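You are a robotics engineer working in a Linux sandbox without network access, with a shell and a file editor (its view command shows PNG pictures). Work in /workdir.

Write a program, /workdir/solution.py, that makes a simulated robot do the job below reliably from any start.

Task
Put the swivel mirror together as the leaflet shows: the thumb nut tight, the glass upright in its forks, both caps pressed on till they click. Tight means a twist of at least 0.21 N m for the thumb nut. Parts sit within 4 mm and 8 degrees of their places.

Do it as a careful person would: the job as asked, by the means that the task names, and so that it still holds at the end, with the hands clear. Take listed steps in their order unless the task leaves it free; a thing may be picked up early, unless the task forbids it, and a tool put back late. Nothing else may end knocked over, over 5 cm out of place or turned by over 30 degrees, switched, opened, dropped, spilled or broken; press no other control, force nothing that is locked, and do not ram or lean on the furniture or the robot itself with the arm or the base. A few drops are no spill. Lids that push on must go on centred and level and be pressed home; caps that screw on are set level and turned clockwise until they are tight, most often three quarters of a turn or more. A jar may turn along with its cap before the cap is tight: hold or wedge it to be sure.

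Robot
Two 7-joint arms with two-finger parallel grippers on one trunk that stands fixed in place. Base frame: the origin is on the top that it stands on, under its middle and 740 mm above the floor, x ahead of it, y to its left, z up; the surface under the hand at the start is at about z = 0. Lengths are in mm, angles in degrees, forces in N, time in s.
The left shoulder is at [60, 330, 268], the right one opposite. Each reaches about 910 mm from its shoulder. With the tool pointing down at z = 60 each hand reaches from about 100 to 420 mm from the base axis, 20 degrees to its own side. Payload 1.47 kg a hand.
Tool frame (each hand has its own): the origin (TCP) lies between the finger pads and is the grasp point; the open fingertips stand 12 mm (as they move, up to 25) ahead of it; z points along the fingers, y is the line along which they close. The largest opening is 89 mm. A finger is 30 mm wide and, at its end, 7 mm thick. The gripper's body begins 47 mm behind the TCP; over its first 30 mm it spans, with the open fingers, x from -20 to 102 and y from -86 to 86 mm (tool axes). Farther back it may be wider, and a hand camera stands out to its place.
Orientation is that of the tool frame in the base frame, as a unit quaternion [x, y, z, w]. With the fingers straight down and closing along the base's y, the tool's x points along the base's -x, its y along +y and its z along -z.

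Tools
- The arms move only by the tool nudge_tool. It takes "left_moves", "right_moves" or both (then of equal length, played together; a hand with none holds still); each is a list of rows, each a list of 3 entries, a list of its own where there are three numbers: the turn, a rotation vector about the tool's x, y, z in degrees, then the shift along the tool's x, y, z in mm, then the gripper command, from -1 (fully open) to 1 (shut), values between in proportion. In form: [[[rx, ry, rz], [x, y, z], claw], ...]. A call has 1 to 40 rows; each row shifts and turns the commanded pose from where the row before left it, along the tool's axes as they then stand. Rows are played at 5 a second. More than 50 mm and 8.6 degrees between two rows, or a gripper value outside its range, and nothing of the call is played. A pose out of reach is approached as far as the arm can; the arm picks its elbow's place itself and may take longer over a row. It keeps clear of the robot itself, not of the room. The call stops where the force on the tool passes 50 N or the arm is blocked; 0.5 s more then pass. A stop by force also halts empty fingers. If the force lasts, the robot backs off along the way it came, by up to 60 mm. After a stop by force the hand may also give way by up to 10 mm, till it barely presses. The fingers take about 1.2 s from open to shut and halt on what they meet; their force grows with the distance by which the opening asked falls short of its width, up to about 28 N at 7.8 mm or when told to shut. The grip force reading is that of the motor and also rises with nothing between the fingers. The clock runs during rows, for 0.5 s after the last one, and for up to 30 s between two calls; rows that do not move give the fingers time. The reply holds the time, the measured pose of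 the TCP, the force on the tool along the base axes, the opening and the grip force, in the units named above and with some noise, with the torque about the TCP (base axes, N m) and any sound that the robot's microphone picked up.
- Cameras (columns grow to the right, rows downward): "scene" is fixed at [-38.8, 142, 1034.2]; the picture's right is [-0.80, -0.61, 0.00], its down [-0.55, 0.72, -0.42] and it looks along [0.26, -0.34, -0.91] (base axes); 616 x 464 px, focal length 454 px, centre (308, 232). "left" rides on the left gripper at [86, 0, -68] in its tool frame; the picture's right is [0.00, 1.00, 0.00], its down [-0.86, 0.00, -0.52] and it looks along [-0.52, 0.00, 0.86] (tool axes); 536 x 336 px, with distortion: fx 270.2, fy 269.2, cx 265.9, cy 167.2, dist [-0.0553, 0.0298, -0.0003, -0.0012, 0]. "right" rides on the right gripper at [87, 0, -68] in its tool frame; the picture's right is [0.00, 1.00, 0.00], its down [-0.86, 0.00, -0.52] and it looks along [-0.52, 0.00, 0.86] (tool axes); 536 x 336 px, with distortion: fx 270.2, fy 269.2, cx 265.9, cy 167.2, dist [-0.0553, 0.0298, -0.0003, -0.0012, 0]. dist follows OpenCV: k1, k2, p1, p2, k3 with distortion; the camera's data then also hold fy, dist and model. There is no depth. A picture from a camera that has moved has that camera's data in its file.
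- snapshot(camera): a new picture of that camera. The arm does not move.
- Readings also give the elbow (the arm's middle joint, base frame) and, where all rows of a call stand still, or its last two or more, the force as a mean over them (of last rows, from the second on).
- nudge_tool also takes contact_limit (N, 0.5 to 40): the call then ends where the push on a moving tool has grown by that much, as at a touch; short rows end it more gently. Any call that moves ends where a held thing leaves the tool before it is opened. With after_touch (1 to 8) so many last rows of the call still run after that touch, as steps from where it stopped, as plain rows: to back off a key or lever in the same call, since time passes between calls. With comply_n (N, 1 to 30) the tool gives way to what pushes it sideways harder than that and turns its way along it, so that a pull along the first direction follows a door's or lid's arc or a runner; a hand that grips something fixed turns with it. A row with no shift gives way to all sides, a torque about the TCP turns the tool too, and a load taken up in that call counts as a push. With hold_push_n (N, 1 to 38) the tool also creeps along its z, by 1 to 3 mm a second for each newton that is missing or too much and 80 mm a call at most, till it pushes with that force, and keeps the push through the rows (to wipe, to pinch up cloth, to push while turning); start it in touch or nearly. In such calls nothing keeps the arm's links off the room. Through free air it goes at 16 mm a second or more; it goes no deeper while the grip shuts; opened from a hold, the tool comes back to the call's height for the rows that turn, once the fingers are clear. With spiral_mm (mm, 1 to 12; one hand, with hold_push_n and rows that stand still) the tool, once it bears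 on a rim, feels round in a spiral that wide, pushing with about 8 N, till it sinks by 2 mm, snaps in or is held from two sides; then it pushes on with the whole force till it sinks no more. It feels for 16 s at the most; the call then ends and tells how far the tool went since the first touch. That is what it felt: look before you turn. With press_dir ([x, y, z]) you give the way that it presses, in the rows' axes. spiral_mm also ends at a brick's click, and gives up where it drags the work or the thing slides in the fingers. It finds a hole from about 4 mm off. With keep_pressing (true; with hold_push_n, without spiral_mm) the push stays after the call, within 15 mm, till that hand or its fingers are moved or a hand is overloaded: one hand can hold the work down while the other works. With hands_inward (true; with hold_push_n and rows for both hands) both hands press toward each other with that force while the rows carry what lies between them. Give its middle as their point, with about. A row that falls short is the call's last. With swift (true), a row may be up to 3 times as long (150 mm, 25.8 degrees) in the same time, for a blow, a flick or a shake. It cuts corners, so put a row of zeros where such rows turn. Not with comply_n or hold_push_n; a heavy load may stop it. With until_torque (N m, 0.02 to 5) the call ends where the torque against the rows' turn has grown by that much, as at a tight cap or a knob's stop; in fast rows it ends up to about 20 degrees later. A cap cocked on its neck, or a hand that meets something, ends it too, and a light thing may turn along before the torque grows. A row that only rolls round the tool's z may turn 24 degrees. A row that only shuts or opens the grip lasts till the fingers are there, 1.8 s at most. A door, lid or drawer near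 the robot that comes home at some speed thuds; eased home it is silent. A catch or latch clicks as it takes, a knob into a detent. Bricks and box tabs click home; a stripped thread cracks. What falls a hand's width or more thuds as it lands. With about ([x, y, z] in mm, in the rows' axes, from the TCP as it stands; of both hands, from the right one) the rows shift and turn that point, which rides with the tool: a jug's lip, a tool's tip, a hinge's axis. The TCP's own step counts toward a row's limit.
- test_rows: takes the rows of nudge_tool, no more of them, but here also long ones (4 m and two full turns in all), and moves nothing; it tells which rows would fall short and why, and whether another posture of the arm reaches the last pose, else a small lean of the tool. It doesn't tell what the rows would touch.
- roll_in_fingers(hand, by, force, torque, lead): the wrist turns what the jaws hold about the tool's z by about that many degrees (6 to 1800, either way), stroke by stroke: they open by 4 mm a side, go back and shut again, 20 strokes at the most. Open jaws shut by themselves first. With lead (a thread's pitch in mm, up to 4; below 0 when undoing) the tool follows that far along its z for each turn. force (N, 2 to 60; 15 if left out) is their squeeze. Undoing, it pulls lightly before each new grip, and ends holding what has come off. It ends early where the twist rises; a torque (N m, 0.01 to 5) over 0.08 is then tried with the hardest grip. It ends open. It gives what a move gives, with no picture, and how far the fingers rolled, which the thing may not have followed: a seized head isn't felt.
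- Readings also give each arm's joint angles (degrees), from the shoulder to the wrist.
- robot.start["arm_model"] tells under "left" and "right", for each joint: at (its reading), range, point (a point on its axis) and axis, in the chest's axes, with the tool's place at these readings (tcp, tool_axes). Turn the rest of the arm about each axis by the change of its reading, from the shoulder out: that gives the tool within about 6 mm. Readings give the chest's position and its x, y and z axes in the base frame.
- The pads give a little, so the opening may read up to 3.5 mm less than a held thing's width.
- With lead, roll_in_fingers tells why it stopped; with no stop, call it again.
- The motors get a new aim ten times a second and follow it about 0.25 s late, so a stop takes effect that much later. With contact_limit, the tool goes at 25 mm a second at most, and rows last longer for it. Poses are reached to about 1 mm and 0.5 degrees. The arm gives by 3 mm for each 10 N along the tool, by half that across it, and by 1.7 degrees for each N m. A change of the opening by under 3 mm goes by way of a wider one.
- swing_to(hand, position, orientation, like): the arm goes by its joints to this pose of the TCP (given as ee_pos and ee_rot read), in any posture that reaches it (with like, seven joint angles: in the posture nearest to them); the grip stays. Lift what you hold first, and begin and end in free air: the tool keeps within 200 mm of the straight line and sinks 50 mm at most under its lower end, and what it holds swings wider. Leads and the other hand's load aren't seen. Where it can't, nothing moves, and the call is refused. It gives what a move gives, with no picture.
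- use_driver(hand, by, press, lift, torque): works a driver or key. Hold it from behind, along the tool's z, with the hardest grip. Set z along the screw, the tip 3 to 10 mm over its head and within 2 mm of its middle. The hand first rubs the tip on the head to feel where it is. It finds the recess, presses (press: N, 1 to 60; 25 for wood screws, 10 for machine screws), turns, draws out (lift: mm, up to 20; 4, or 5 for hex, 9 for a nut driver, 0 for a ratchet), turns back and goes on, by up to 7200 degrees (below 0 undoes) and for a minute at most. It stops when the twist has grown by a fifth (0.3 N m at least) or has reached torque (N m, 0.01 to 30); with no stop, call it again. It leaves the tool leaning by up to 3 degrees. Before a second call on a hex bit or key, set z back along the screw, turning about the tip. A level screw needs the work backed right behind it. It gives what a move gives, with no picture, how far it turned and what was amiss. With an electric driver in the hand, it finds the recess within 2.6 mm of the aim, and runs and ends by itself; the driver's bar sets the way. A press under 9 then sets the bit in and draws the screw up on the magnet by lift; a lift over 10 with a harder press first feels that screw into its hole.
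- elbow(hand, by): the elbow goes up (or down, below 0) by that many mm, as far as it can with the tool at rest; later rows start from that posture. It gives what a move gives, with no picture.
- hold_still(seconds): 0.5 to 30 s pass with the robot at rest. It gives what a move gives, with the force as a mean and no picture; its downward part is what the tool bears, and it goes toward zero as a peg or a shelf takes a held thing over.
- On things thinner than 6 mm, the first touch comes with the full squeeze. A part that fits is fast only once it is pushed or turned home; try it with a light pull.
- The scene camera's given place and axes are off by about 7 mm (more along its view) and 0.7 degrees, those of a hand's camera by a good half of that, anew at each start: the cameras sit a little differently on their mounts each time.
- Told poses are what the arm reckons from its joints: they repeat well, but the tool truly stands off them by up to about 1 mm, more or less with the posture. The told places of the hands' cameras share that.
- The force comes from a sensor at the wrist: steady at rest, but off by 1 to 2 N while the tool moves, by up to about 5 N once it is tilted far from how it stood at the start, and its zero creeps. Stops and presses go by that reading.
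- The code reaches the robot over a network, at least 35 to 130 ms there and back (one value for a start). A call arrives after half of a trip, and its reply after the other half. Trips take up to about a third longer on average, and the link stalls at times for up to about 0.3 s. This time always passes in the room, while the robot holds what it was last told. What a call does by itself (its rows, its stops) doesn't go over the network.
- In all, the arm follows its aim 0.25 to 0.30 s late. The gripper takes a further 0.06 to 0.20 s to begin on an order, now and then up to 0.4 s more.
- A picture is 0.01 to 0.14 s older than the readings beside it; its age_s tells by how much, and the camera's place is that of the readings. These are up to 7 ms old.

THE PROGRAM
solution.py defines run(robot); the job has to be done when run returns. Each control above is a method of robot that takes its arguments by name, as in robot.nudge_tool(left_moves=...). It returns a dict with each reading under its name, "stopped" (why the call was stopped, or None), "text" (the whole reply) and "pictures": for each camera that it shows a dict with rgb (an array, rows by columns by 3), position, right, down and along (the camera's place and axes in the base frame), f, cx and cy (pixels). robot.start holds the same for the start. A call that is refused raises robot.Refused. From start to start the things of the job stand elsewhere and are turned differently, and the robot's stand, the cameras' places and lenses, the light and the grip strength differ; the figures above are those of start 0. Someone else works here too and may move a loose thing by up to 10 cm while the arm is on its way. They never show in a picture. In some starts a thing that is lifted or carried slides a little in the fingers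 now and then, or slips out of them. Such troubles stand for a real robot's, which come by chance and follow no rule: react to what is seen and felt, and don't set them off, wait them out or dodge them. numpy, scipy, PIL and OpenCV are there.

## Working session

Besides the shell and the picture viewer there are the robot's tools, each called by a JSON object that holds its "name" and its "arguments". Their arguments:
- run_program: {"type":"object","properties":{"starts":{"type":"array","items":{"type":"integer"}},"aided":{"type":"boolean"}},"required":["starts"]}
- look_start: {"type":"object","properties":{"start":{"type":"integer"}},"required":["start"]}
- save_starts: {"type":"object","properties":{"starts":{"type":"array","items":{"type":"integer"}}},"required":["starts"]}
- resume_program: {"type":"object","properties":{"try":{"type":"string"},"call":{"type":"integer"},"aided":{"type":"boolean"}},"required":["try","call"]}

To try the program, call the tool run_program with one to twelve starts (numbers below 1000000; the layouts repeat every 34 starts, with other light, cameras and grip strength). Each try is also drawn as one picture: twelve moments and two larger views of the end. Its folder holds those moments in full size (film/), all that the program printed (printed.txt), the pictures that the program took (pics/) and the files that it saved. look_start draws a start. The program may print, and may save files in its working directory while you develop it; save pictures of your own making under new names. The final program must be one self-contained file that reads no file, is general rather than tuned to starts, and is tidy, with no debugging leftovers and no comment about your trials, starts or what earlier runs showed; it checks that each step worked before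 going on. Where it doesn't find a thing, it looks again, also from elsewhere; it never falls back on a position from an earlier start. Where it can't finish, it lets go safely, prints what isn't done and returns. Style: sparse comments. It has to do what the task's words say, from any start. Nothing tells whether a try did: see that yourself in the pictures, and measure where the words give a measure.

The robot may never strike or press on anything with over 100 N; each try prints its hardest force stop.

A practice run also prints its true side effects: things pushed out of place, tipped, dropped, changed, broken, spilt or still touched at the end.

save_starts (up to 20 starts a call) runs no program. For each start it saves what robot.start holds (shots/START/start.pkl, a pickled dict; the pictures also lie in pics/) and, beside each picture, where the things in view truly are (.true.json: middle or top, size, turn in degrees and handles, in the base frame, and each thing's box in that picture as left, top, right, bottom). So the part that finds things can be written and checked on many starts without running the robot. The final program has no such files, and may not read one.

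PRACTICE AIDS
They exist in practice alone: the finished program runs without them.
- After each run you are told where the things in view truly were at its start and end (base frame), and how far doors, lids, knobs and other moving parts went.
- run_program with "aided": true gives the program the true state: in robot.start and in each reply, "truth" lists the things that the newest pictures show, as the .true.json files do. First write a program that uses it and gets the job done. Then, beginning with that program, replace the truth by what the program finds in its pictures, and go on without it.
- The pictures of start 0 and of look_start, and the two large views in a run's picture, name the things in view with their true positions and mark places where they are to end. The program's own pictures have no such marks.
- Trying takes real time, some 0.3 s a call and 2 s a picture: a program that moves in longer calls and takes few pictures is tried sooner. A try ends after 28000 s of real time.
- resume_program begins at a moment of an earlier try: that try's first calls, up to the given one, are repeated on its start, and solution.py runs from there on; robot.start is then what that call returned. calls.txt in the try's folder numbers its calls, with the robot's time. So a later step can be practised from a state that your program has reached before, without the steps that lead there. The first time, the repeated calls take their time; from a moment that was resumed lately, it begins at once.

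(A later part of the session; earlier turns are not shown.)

```bash
cd /workdir && cat src/g_plan.py src/h_eyes.py
```

```text
# ---------------------------------------------------------------- planning

PICK_LIFT, HOVER = 60.0, 30.0
PICK_SPARE, PLACE_SPARE = 20.0, 12.0


@dataclass(eq=False)
class Seat:
    """Where a part belongs on its base (None: on the table), and how far it slides in to get there."""
    base: Thing
    local: np.ndarray
    depth: float

    @property
    def pose(self):
        pose = self.local if self.base is None else self.base.pose @ self.local
        return frame(pose[:3, 3], turn(Z * heading(pose[:3, 0])))

    def lift(self, kind):
        return max(self.depth + HOVER, kind.height - kind.low + 20)


@dataclass(eq=False)
class Reach:
    """One way for an arm to hold a part: the tool in the part's frame, and the posture above it."""
    arm: Arm
    cost: float
    grip: np.ndarray
    posture: np.ndarray


@dataclass(eq=False)
class Plan:
    cost: float = np.inf
    pick: Reach = None
    seat: Seat = None


def cheapest(options):
    return min(options, key=lambda option: option.cost, default=None)


@contextmanager
def supposing(parts):
    """Lets the parts be put elsewhere in thought."""
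    before = [(part, part.on, part.local) for part in parts]
    try:
        yield
    finally:
        for part, on, local in before:
            part.on, part.local = on, local


def grip_pose(kind, yaw, tilt):
    axes, slant = aim(yaw, tilt), math.radians(abs(tilt))
    aside = 0 if kind is GLASS else -9 * np.clip(tilt / 30, -1, 1)
    point = Z * (kind.low + 6 * math.cos(slant) + (15 - abs(aside)) * math.sin(slant))
    if kind is GLASS:
        point = Z * 60 - axes[:, 2] * (kind.low - 54)
    return frame(point - axes @ (aside, 0, tip_reach(kind.width) - 6), axes)


def reaches(arm, pose, grips, lift, opening, solids):
    costs, postures = arm.rate(pose @ np.array(grips), lift, hand_balls(opening), solids)
    return [Reach(arm, *option) for option in zip(costs, grips, postures)]


class Planner:
    def __init__(self, rig, table):
        self.rig, self.table = rig, table
        self.bar_yaw = 0.0

    def seats(self, part):
        table = self.table
        if part.kind is POST:
            seats = [Seat(table.bar, frame((x, 0, 1)), 15) for x in (-POST_SPAN, POST_SPAN)]
        elif part.kind is CAP:
            seats = [Seat(post, frame(Z * (POST_LENGTH - 9)), 9) for post in table.posts]
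        elif part.kind is GLASS:
            seats = [Seat(table.bar, frame(Z * 38), 21)]
        else:
            height = {DISH: 18, SLEEVE: 36, BAR: 96, NUT: 120}[part.kind]
            yaw = self.bar_yaw - heading(table.foot.pose[:3, 0])
            seats = [Seat(table.foot, frame(Z * height, turn(Z * yaw)), ROD_TOP - height)]
        return [seat for seat in seats if not any(
            other.kind is part.kind and other.on is seat.base and norm((other.local - seat.local)[:3, 3]) < 20
            for other in table.parts if other is not part)]

    def spots(self, part, near):
        """Bare places on the table for a part that stands by itself, the nearest first."""
        if part.kind in (POST, GLASS):
            return []
        spots, chosen = self.table.spots, []
        gaps = clearance(spots[:, None] + np.outer((0, 100), Z), 0, self.table.solids(part) + self.rig.body)
        gaps -= max(part.kind.solids[0].half[:2])
        for index in np.argsort(norm(spots - near) - 4 * np.minimum(gaps, 100)):
            if len(chosen) < 12 and gaps[index] > 35 and all(norm(spots[index] - spot) > 90 for spot in chosen):
                chosen.append(spots[index])
        return [Seat(None, frame(spot), 0) for spot in chosen]

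    def picks(self, arm, part, grips):
        return reaches(arm, part.pose, grips, PICK_LIFT, part.kind.width + PICK_SPARE, self.table.solids(part))

    def places(self, arm, part, seat, grips):
        solids = self.table.solids(part, *([seat.base] if part.kind is CAP else []))
        return reaches(arm, seat.pose, grips, seat.lift(part.kind), part.kind.width + PLACE_SPARE, solids)

    def delivery(self, arm, seat):
        """The best reach to the seat with the part as it now sits in the hand."""
        yaws = range(0, 360, 15 if arm.load.kind.is_round else 180)
        reach = cheapest(self.places(arm, arm.load, seat, [spin(Z * yaw) @ inv(arm.load_pose) for yaw in yaws]))
        if arm.load.kind is NUT and seat.base and lean(-arm.load_pose[:3, 2]) > 4:
            reach.cost = np.inf
        return reach

    def direct(self, part, seats):
        """The best way to one of the seats with a single grip."""
        kind, best = part.kind, Plan()
        keys = np.array(kind.yaws) % 180 * (not kind.is_round)
        tilts = {NUT: (0,), CAP: (0, 15, -15)}.get(kind, kind.tilts) if seats[0].base else kind.tilts
        for tilt, arm in product(tilts, self.rig.arms):
            extra = (abs(tilt) - tilts[0]) / (12 if tilt > 0 else 7)
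            if best.cost < extra + 2.5:
                continue
            grips = [grip_pose(kind, yaw, tilt) for yaw in kind.yaws]
            picks = self.picks(arm, part, grips)
            for seat in seats if cheapest(picks).cost + extra + 1 < best.cost else ():
                costs = np.array([place.cost for place in self.places(arm, part, seat, grips)])
                best = cheapest([best] + [Plan(pick.cost + costs[keys == key].min() + extra, pick, seat)
                                          for pick, key in zip(picks, keys)])
        return best

    def plan(self, part):
        """The next move of the part: to its seat, or to a spot from where a better grip gets it there."""
        seats = self.seats(part)
        best = self.direct(part, seats)
        for spot in self.spots(part, (part.pose + seats[0].pose)[:3, 3] / 2) if best.cost > 16 else ():
            first = self.direct(part, [spot])
            if first.cost + 8 < best.cost:
                with supposing([part]):
                    part.on, part.local = None, spot.local
                    first.cost += self.direct(part, seats).cost + 6
                best = cheapest([best, first])
            if best.cost < 16:
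                break
        return best

    def choose_bar_yaw(self):
        """Turns the bar the way that leaves the most room for the parts that follow it."""
        parts = self.table.parts[2:]
        yaws, totals = range(0, 180, 20), []
        for self.bar_yaw in yaws:
            totals.append(0.0)
            with supposing(parts):
                for part in parts:
                    seats = self.seats(part)
                    plan = Plan() if part.pose is None else self.direct(part, seats)
                    totals[-1] += min(plan.cost, 80 if part.kind in (POST, GLASS) else 25)
                    seat = plan.seat or seats[0]
                    part.on, part.local = seat.base, seat.local
        note('bar yaws', np.array(totals))  #D
        # Tightening the nut may take the bar along a little.
        self.bar_yaw = yaws[np.argmin(totals + 0.5 * np.roll(totals, 1))]


# ---------------------------------------------------------------- looking

SLIDE = (1.5, 0, 4, 0, 1.5, 0)      # how a part may slide between the pads
SIDEWAYS = (1, 0, 0, 0, 0, 0)


class Eyes:
    """Keeps track of the things with the hands' cameras."""

    def __init__(self, rig, table):
        self.rig, self.table = rig, table
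        self.cameras = {arm: Camera(rig.robot.start["pictures"][arm.name], arm.pose) for arm in rig.arms}

    def view(self, arm, tool, rgb=None):
        load = [solid.at(arm.load_pose) for solid in arm.load.kind.solids] if arm.load else ()
        return View(self.cameras[arm], tool, arm.opening, rgb, load)

    def look(self, arm):
        self.rig.settle()
        picture = self.rig.robot.snapshot(camera=arm.name)["pictures"][arm.name]
        # The camera's axes are told more finely than the tool's.
        axes = (told_pose(picture) @ inv(self.cameras[arm].told))[:3, :3]
        keep(self, arm, axes)  #D
        return self.view(arm, frame(arm.pose[:3, 3], axes), picture["rgb"])

    def survey(self):
        """Looks all round with both hands, finds the things and learns how the cameras sit."""
        table, views = self.table, []
        unknown = [box(3000, 3000, 0, 275), wall(0, 690)]
        for arm in self.rig.arms:
            arm.rise(max(345 - arm.pose[2, 3], 1), 40)
            # There may be a wall on any side where the arm isn't out already.
            walls = [wall(arm.side * 90, abs(arm.chain.shoulder[1]) + ELBOW_ROOM), wall(arm.side * 45, 600)]
            if clearance(*arm.balls(arm.posture, arm.tool_balls()), walls) > -25:
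                unknown += walls
        for yaw in (-155, -65, 25, 115):
            for arm in sorted(self.rig.arms, key=lambda a: a.side * a.pose[1, 3]):
                goal = frame((400, arm.side * 245, 370), aim(arm.side * yaw))[None]
                with suppress(NoWay):
                    arm.travel(arm.chain.solve(goal, arm.chain.elbow_up(goal))[0][0], unknown)
                views.append(self.look(arm))
        self.calibrate(views)
        table.find_top(views, np.array([arm.chain.shoulder for arm in self.rig.arms]))
        note("wall", *[(round(heading(w.pose[:3, 0])), round(w.pose[:3, 3] @ w.pose[:3, 0] - 300)) for w in table.wall], len(table.spots))  #D

    def calibrate(self, views):
        table = self.table
        for camera in self.cameras.values():
            own = [view for view in views if view.camera is camera]
            camera.learn_table([view.rgb for view in own])
            camera.mount = camera.mount @ frame(own[0].finger_shift(np.max([view.rgb for view in own], 0)))
        large = [table.dish, table.bar, *table.holders]
        for things, reach in (large, 10), ([t for t in table.things if t.on is None], 4):
            table.find(things, views)
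            marks = [thing for thing in things if not thing.lost and thing.kind is not LEAFLET]
            quality = align([[thing] for thing in marks], views, table.solids(*marks) + self.rig.body,
                            (10, 10, 0, 0, 0, 5), reach=reach, calibrate=True)
            note('calibrated', quality, *[np.r_[d[:3, 3], turn_of(d[:3, :3])] for d in (inv(c.told) @ c.mount for c in self.cameras.values())])  #D

    def peer(self, arms, goals, points, weights, earlier=()):
        """Takes a picture from that one of the tool poses which shows the most of the points."""
        solids, options = self.table.solids(), []
        for arm in arms:
            for goal, cost, posture in zip(goals, *arm.rate(goals, 0, arm.tool_balls(), solids)):
                if np.isfinite(cost):
                    view = self.view(arm, goal)
                    cost -= 15 * view.sees(points, solids + self.rig.body) @ weights / weights.sum()
                    cost += sum(max(0, 5 - norm((view.pose - old.pose)[:3, 3]) / 40) for old in earlier)
                    options.append((cost + np.abs(posture - arm.posture).max() / 80, arm, posture))
        for _, arm, posture in sorted(options, key=lambda option: option[0])[:5]:
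            with suppress(NoWay):
                arm.travel(posture, solids)
                return [self.look(arm)]
        return []

    def viewpoints(self, target):
        eye = self.cameras[self.rig.arms[0]].mount
        return [frame(target, aim(yaw, tilt)) @ frame(-carry(eye, (0, -0.15 * far, far)))
                for yaw, tilt, far in product(range(0, 360, 30), (0, 25, 50), (320, 430))]

    def seek(self, thing):
        """Searches outward from where the thing was, till two pictures agree on it."""
        table, views = self.table, []
        points = np.array(list(product(range(-100, 901, 30), range(-810, 811, 30), [20.0])))
        points = points[clearance(points[:, None], 0, table.solids(*table.pile(thing)) + self.rig.body) > 0]
        target = former = X * 300 if thing.pose is None else thing.pose[:3, 3]
        weights = 1 / (1 + (norm(points - target) / 150) ** 3)
        for _ in range(16):
            views += self.peer(self.rig.arms, self.viewpoints(target), points, weights, views)
            for view in views[-1:]:
                weights[view.classes_at(points) == TABLE] *= 0.15
            weights[norm(points - target) < 120] *= 0.5
            table.find([thing], views)
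            if thing.lost:
                target = points[weights.argmax()]
                continue
            target = thing.pose[:3, 3]
            if sum(view.sees(target[None])[0] for view in views) >= 2:
                if table.bar.on is thing:
                    self.find_bar(views)
                self.fit(thing, views)
                thing.leeway += 0.15 * (norm(thing.pose[:3, 3] - former) < 6)
                return
        thing.lost = True

    def fit(self, thing, views, spread=FLAT, **options):
        table = self.table
        pile, glass = table.pile(thing), table.glass
        others = table.solids(*pile) + self.rig.body
        if glass.on is table.bar and thing is not glass:
            # In its forks the glass swivels: it tells little about the rest and may hide more of it.
            pile = [member for member in pile if member is not glass]
            others.append(drum(61, -20, 20).at(glass.solids[0].pose))
        if thing.on is None:
            thing.pose = raised(thing.pose, -thing.pose[2, 3])
        before = thing.pose  #D
        quality = align([pile], views, others, spread, **options)
        note('  fit', thing.name, 'q', quality, 'at', thing.pose[:3, 3], heading(thing.pose[:3, 0]), 'moved', (thing.pose - before)[:3, 3], turn_of(thing.pose[:3, :3] @ before[:3, :3].T), 'bare', self.bare_share(thing.root, views))  #D
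        return quality

    def bare_share(self, thing, views):
        """How much of the thing's place in the pictures shows the table instead."""
        table = self.table
        thing = table.dish if table.dish.on is thing else thing
        body = thing.solids[0]
        middle = body.pose[:3, 3]
        points = np.vstack([middle + (body.corners - middle) * share for share in (0.3, 0.5, 0.7)])
        others = table.solids(thing) + self.rig.body
        classes = np.concatenate([view.classes_at(points[view.sees(points, others)]) for view in views])
        return (classes == TABLE).sum() / max(len(classes), len(points) / 2)

    def measure(self, thing, views):
        """Refines where the thing's pile stands, and notes which things have left their places."""
        root, before = thing.root, thing.root.pose
        for other in self.table.things:
            if other.on is None and other.pose is not None and other.kind is not LEAFLET:
                if norm((other.pose - before)[:3, 3]) < 250 and self.bare_share(other, views) > 0.8 + other.leeway:
                    other.lost = True
        evidence = self.fit(root, views, reach=10) - self.bare_share(root, views) / 2
        if evidence + root.leeway < (0.75 if root.kind.colour == PINK else 0.45):
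            root.pose, root.lost = before, True
        for other in self.table.things:
            if other.lost and other.pose is not None:
                raise Trouble(f"the {other.name} is not where it was")

    def find_bar(self, views):
        """Finds how the bar is turned on the rod, unless it still is as it was."""
        bar, found = self.table.bar, []
        points = [(side * x, y, 16) for side in (-1, 1) for x in range(22, 86, 7) for y in (-8.5, 8.5)]
        coarse = self.table.best_turn(bar, bar.pose, Z, points, views)
        for bar.pose in bar.pose, coarse, coarse @ spin(Z * -8), coarse @ spin(Z * 8):
            found.append((self.fit(bar, views, (0, 0, 0, 0, 0, 5)), bar.pose))
        bar.pose = best_of(found)

    def measure_seat(self, arm, seat):
        """Looks at how the part sits in the hand and at its seat, past the part if need be; gives the seat's pose."""
        views, base = [self.look(arm)], seat.base
        self.follow_slide(arm, views[0])
        if base is None:
            return seat.pose
        points = np.vstack([solid.corners for thing in self.table.pile(base) for solid in thing.solids])
        note('  seat seen', views[0].sees(points).mean())  #D
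        if views[0].sees(points).mean() < 0.15:
            posture = arm.posture
            goals = [frame((x, y, z)) @ arm.pose for x, y in hoop(70, 8) + hoop(125, 12) for z in (10, 60)]
            views += self.peer([arm], goals, points + Z, np.ones(len(points)))
            self.measure(base, views)
            arm.travel(posture, self.table.solids(), seat.lift(arm.load.kind))
        else:
            self.measure(base, views)
        with supposing([base]):
            if base.kind is BAR:
                self.fit(base, views, (1, 1, 0, 0, 0, 2), reach=3)
            elif base.kind is POST:
                self.fit(base, views, (2, 2, 0, 1, 1, 2), pivot=raised(base.pose, POST_LENGTH))
            return seat.pose

    def gauge(self, arm, view, pose, spread, reach):
        """How well and where the picture shows the held part, in the tool frame."""
        view = View(view.camera, view.tool, view.opening, view.rgb)
        held = Thing(arm.load.kind, local=view.tool @ pose)
        quality = align([[held]], [view], [], spread, view.tool @ pad_pose(view.opening), reach)
        return quality, inv(view.tool) @ held.pose

    def note_grip(self, arm):
        """Measures the gripped part while it still stands, so that its height is known."""
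        view = self.look(arm)
        arm.load_pose = self.gauge(arm, view, arm.load_pose, SIDEWAYS, 5)[1]
        arm.load_bias = inv(arm.load_pose) @ self.gauge(arm, view, arm.load_pose, SLIDE, 4)[1]

    def follow_slide(self, arm, view):
        """Notes how far the held part has sunk or tipped between the pads."""
        pads, seen = pad_pose(view.opening), arm.load_pose @ arm.load_bias
        found = [(self.gauge(arm, view, seen, SIDEWAYS, 4)[0] + 0.08, arm.load_pose)]
        for sunk, tipped in product(range(0, 16, 3), (0, -10, 10)):
            guess = frame(-sunk * view.tool[2, :3]) @ pads @ spin(Y * tipped) @ inv(pads) @ seen
            quality, pose = self.gauge(arm, view, guess, SLIDE, 6)
            found.append((quality - sunk / 300 - abs(tipped) / 100, pose @ inv(arm.load_bias)))
        before = arm.load_pose  #D
        arm.load_pose = self.gauge(arm, view, best_of(found), SIDEWAYS, 4)[1]
        note('  slide', arm.load.name, 'q', found[0][0], max(q for q, _ in found), (arm.load_pose - before)[:3, 3], turn_of(arm.load_pose[:3, :3] @ before[:3, :3].T)[1])  #D

    def confirm(self, arm, part):
        """Whether the part shows in its place, from here or from elsewhere."""
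        views = [self.look(arm)]
        points = np.vstack([solid.corners for solid in part.solids]) + Z
        for _ in range(3):
            if self.shows_seated(part, views[-1:]):
                return True
            views += self.peer(self.rig.arms, self.viewpoints(points.mean(0)), points, np.ones(len(points)), views)
        return self.shows_seated(part, views)

    def shows_seated(self, part, views):
        self.fit(part.root, views)
        if part.kind is GLASS:
            return self.fit_glass(views) > 0.5
        with supposing([part]):
            seat = part.pose
            quality = self.fit(part, views, (1, 1, 1, 1, 1, 1), reach=4)
            return quality > 0.5 and norm((part.pose - seat)[:3, 3]) < 4

    def fit_glass(self, views):
        """Follows how the glass has swivelled in its forks."""
        glass = self.table.glass
        pins = glass.pose @ frame(Z * 60)
        glass.pose = self.table.best_turn(glass, pins, X, [(x, y, 60 + z) for x, z in hoop(59, 48) for y in (-4, 4)],
                                          views)
        self.fit(glass, views, (0, 0, 0, 5, 0, 0), pivot=pins)
        return self.fit(glass, views, (0.5, 0.5, 0, 5, 0, 0), pivot=pins)

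    def glass_tilt(self, arm):
        """By how many degrees the glass leans, about the bar's length."""
        glass, views = self.table.glass, [self.look(arm)]
        self.measure(glass, views)
        if self.fit_glass(views) < 0.4:
            raise Trouble("the glass doesn't show in its forks")
        return wrap(turn_of(glass.local[:3, :3])[0], 180)
```

```bash
cd /workdir && cat src/i_job.py; cat dev/build.sh dev/tr.sh; ls dev
```

```text
# ---------------------------------------------------------------- the job

NUT_SEAT = 112.0
SNUG, TIGHT = 0.12, 0.35        # N m: the nut has met the bar; it is tight with a margin
SUNK = 10.0                     # a part this near its seat has passed the mouth
UPRIGHT = 4.5


class Job:
    def __init__(self, robot):
        self.rig = Rig(robot)
        self.table = Table(self.rig.body)
        self.eyes, self.planner = Eyes(self.rig, self.table), Planner(self.rig, self.table)
        self.origin = self.goal = None      # where the held part comes from and is to go
        self.steps = [("find the parts", self.eyes.survey)]
        for part in self.table.parts:
            self.steps.append((f"fit the {part.name}", partial(self.fit, part)))
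            if part.kind is NUT:
                self.steps.append(("tighten the thumb nut", self.tighten))
        self.steps.append(("set the glass upright", self.straighten))

    def run(self):
        while self.steps and self.persist(self.steps[0][1]):
            note('DONE', self.steps[0][0])  #D
            self.steps.pop(0)
        self.persist(self.withdraw)
        if self.steps:
            print("Not done: " + "; ".join(name for name, _ in self.steps))
        else:
            print("The mirror is put together.")

    def persist(self, step):
        for arm in self.rig.arms:
            arm.shunned.clear()
        for _ in range(8):
            try:
                for arm in self.rig.arms:
                    arm.back_out()
                step()
                return True
            except Trouble as trouble:
                print(trouble)
        return False

    def locate(self, *needed):
        for thing in self.table.things:
            if thing.lost and (thing in needed or thing.pose is not None):
                self.eyes.seek(thing)
            if thing.lost and thing in needed:
                raise Trouble(f"the {thing.name} is nowhere to be seen")
            if thing.lost:
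                thing.pose = None

    def holder_of(self, part):
        return next((arm for arm in self.rig.arms if arm.load is part), None)

    def fit(self, part):
        foot = self.table.foot
        for _ in range(4):
            self.locate(foot, part.root)
            arm = self.holder_of(part)
            if arm is None:
                if part.kind is BAR:
                    self.planner.choose_bar_yaw()
                plan = self.planner.plan(part)
                if plan.pick is None:
                    part.root.lost = True
                    raise Trouble(f"the {part.name} can't be brought to its place")
                note('PLAN', part.name, plan.pick.arm.name, plan.cost, 'tilt', math.degrees(math.asin(plan.pick.grip[2, 0])), 'seat', plan.seat.pose[:3, 3])  #D
                arm, self.goal = plan.pick.arm, plan.seat
                self.pick(part, plan.pick)
            self.deliver(arm, [self.goal])
            if part.root is foot:
                return
        raise Trouble(f"the {part.name} hasn't got to its place")

    def reach_for(self, part, reach, opening):
        """Brings the open fingers round the part, looking at it on the way down."""
        arm = reach.arm
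        arm.open_to(opening)
        arm.travel(reach.posture, self.table.solids(), PICK_LIFT)
        views = [self.eyes.look(arm)]
        self.eyes.measure(part, views)
        arm.way_out = arm.pose[2, 3], opening
        for height in (25, 0):
            if arm.line(raised(part.pose @ reach.grip, height), 5, contact_limit=5)["stopped"]:
                arm.shunned.append(reach.posture)
                raise Trouble(f"the fingers met something beside the {part.name}")
            if height:
                self.eyes.measure(part, views + [self.eyes.look(arm)])

    def grip(self, arm, part):
        arm.open_to(0)
        if abs(arm.opening - part.kind.width) > 4.5:
            raise Trouble(f"the fingers shut to {arm.opening:.0f} mm, which is not the {part.name}'s width")

    def pick(self, part, reach):
        arm = reach.arm
        self.reach_for(part, reach, part.kind.width + PICK_SPARE)
        self.grip(arm, part)
        # The fingers centre and square the part, but only along the line on which they close.
        held = inv(arm.pose) @ part.pose
        pitch = turn_of(held[:3, :3] @ reach.grip[:3, :3]) * Y
        arm.load, arm.load_pose = part, frame(held[:3, 3] * (1, 0, 1), turn(pitch) @ reach.grip[:3, :3].T)
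        self.origin = Seat(part.on, part.local, part.on.kind.height - part.local[2, 3] if part.on else 0)
        part.on = part.local = None
        self.eyes.note_grip(arm)
        arm.back_out()

    def deliver(self, arm, seats):
        """Puts the held part in one of the seats, or else down somewhere, and lets go."""
        part = arm.load
        for seat in *seats, *self.planner.spots(part, arm.pose[:3, 3]), self.origin:
            reach = self.planner.delivery(arm, seat)
            if np.isfinite(reach.cost):
                break
        else:
            raise NoWay(f"there is no place in reach for the {part.name}")
        arm.travel(reach.posture, self.table.solids(), seat.lift(part.kind))
        facing = reach.grip @ arm.load_pose
        place = self.eyes.measure_seat(arm, seat) @ facing
        note('  goal', place[:3, 3])  #D
        arm.way_out = arm.pose[2, 3], part.kind.width + PLACE_SPARE
        arm.shunned.append(reach.posture)
        if seat.base is None:
            arm.ease(raised(place, 14), [0])
            self.lower(arm, place, 0)
        else:
            {CAP: self.press_on, NUT: self.start_nut}.get(part.kind, self.slide_in)(arm, place, seat.depth)
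        arm.shunned.pop()
        arm.load, part.on, part.local = None, seat.base, seat.local
        if seat.base and part.kind is NUT:
            part.local = raised(seat.local, -THREAD_PITCH)
        arm.back_out()
        if seat.base and not self.eyes.confirm(arm, part):
            part.lose(place[:3, 3])
            raise Trouble(f"the {part.name} doesn't show in its place")

    def lower(self, arm, place, depth, force=4.0):
        """Lowers the part till it bears on something, slowly at the mouth and at the end; tells how far it has to go."""
        for end, step in ((max(depth - 16, -3), 1.2), (10, 5), (-4, 1.2)):
            way = arm.above(place) - end
            if way > 4 and arm.rise(-way, step, contact_limit=force)["stopped"]:
                break
        note('  lowered', (arm.pose @ arm.load_pose - place)[:3, 3])  #D
        return arm.above(place)

    def slide_in(self, arm, place, depth):
        arm.ease(raised(place, depth + 8))
        for width in (2.5, 4, 5):
            if arm.above(place) > SUNK and self.lower(arm, place, depth) > SUNK:
                arm.push(4, 3, spiral_mm=width)
        note('  seated', (arm.pose @ arm.load_pose - place)[:3, 3])  #D
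        if arm.above(place) > SUNK:
            raise Trouble(f"the {arm.load.name} doesn't go in")
        if arm.load.kind is DISH and not arm.resists(arm.pose[:3, 1]):
            raise Trouble("the dish went down beside the rod")

    def peck(self, arm, place, depth):
        """Tries spots round the place; yields whenever the part has sunk past the mouth."""
        for x, y in [(0, 0), *hoop(0.9, 6), *hoop(1.7, 10)]:
            arm.ease(raised(place, depth + 3) @ frame((x, y, 0)), (12, 7, 3, 0))
            if self.lower(arm, place, depth, 3) < depth - 2.2:
                yield
            arm.rise(depth + 6 - arm.above(place), 4)

    def press_on(self, arm, place, depth):
        clicks = self.rig.clicks
        for _ in self.peck(arm, place, depth):
            for force in (5, 8, 11, 15):
                if self.rig.clicks == clicks:
                    arm.push(force, 5)
            if self.rig.clicks > clicks:
                return
        raise Trouble("the cap didn't click")

    def stroke(self, arm, end):
        """Turns the nut clockwise up to that roll, following its thread; tells whether it met resistance."""
        count = max(1, int((end - arm.roll) / 15))
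        rows = [(Z * 15, Z * THREAD_PITCH * 15 / 360)] * count
        return bool(arm.play(rows, until_torque=SNUG, comply_n=1.5)["stopped"])

    def wind_back(self, arm, by):
        count = max(1, math.ceil(by / 23))
        arm.play([(Z * -by / count, Z * 0)] * count)

    def start_nut(self, arm, place, depth):
        """Sets the nut on the rod and turns it till the thread holds it."""
        solids = self.table.solids(*self.table.pile(self.table.foot))
        low, high = arm.roll_range(solids + [solid.at(frame(Z * 45)) for solid in solids])
        self.wind_back(arm, arm.roll - low)
        place = frame(place[:3, 3], turn(Z * heading((arm.pose @ arm.load_pose)[:3, 0])))
        for _ in self.peck(arm, place, depth):
            self.stroke(arm, high)
            if arm.resists(Z):
                return
            break
        raise Trouble("the thumb nut didn't take the thread")

    def tighten(self):
        table, nut = self.table, self.table.nut
        self.locate(table.foot)
        grips = [raised(grip_pose(NUT, yaw, 0), 2.5) for yaw in NUT.yaws]
        options = [reach for arm in self.rig.arms for reach in self.planner.picks(arm, nut, grips)]
        reach = min(options, key=lambda r: r.cost + np.abs(r.posture - r.arm.posture).max() / 60)
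        if not np.isfinite(reach.cost):
            raise NoWay("the thumb nut is out of reach")
        arm, opening = reach.arm, NUT.width + 13
        self.reach_for(nut, reach, opening)
        low, high = arm.roll_range(table.solids(*table.pile(table.foot)))
        self.wind_back(arm, arm.roll - low)
        snug = False
        while nut.local[2, 3] > NUT_SEAT - 4:
            idle, start = arm.read("wrist_torque")[2], heading(arm.pose[:3, 0])
            self.grip(arm, nut)
            if snug and self.twist(arm, idle):
                break
            snug = self.stroke(arm, high)
            turned = (start - heading(arm.pose[:3, 0]) + 10) % 360 - 10
            nut.local = raised(nut.local, -THREAD_PITCH * turned / 360)
            note('  stroke', turned, snug, nut.local[2, 3])  #D
            centre = arm.pose[:2, 3]
            arm.open_to(opening)
            # The nut has eight flats.
            flats = (arm.roll - low + 5) // 45
            self.wind_back(arm, 45 * (min(flats, 1) if snug else flats))
            arm.line(frame((*centre, (nut.pose @ reach.grip)[2, 3]), aim(heading(arm.aimed[:3, 0]))))
        else:
            raise Trouble("the thumb nut doesn't get tight")
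        note('  nut ends at', nut.local[2, 3])  #D
        nut.local = frame(Z * NUT_SEAT)
        arm.back_out()
        self.eyes.find_bar([self.eyes.look(arm)])
        if not self.eyes.confirm(arm, nut):
            raise Trouble("the thumb nut doesn't show down on the bar")

    def twist(self, arm, idle):
        """The last part of a turn, bearing down so that the foot doesn't turn along; tells whether it got tight."""
        arm.push(8, 5)
        wanted = np.clip(TIGHT - (arm.read("wrist_torque")[2] - idle), 0.15, 0.5)
        reply = arm.play([(Z * 1.5, Z * 0)] * 30, hold_push_n=8, until_torque=float(wanted))
        return bool(reply["stopped"])

    def straighten(self):
        """Looks at the glass and, if it leans, pinches it upright."""
        glass = self.table.glass
        self.locate(self.table.foot)
        upright = self.planner.seats(glass)[0]
        grips = [grip_pose(GLASS, yaw, tilt) for tilt in (0, 15, 30, 42) for yaw in GLASS.yaws]
        reach = cheapest([r for arm in self.rig.arms for r in self.planner.places(arm, glass, upright, grips)])
        if not np.isfinite(reach.cost):
            raise NoWay("the glass is out of reach")
        arm = reach.arm
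        arm.travel(reach.posture, self.table.solids(), PICK_LIFT)
        arm.open_to(70)
        for _ in range(3):
            self.rig.settle(6)
            tilt = self.eyes.glass_tilt(arm)
            note('  glass tilt', tilt)  #D
            if abs(tilt) < UPRIGHT:
                return
            arm.way_out = arm.pose[2, 3], 70
            if arm.line(upright.pose @ reach.grip, 5, contact_limit=4)["stopped"]:
                raise Trouble("the fingers met the glass")
            for opening in (*range(62, 10, -8), 0):
                arm.open_to(opening)
            # Its pins roll to one side of their slots; tipping it the other way makes them slip to the middle.
            pins, pinch = raised(upright.pose, 60), arm.aimed
            for angle in np.array([2, 4, 6, 4, 2, 0]) * -np.sign(tilt):
                arm.line(pins @ spin(X * angle) @ inv(pins) @ pinch)
            arm.back_out()
        raise Trouble("the glass doesn't stay upright")

    def withdraw(self):
        """Puts back what a hand still holds, and lifts the hands clear."""
        for arm in self.rig.arms:
            if arm.load is not None:
                self.deliver(arm, [self.origin])
            goal, reached = arm.chain.solve(raised(arm.pose, 60), arm.posture)
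            if reached[0] and arm.pose[2, 3] < 340:
                with suppress(NoWay):
                    arm.travel(goal[0], self.table.solids())


def run(robot):
    Job(robot).run()
#!/bin/bash
cd /workdir
if [ "$1" = final ]; then cat src/[a-i]_*.py | grep -v '#D$' > solution.py; else cat src/[a-i]_*.py dev/proxy.py > solution.py; fi
python3 -m py_compile solution.py && wc -l solution.py
#!/bin/bash
# usage: tr.sh RUN [width]
grep -v -e "hold_ " runs/$1/trace.txt | sed "s/\.0\([],]\)/\1/g; s/, /,/g; s/'//g; s/contact_limit/cl/; s/ T \[[^]]*,\([^],]*\)\]/ Tz \1/; s/  */ /g; s/nudge //; s/\[ /[/g; s/-0\. /0 /g; s/\. / /g; s/ (\(left\|right\) hand)//; s/\(op [0-9.]*\) [0-9.]*/\1/" | cut -c1-${2:-170}
aid1.py
aid2.py
aid3.py
aid4.py
ba.py
base0.py
build.sh
col.py
ed.py
fing.py
lay.py
lib.py
logm.py
mont.py
mounts.pkl
names.py
off.py
ov.py
proxy.py
rep.py
show.py
starts.py
starts.txt
t1.py
t10.py
t11.py
t12.py
t13.py
t14.py
t15.py
t16.py
t17.py
t2.py
t3.py
t4.py
t5.py
t6.py
t7.py
t8.py
t9.py
tr.sh
```

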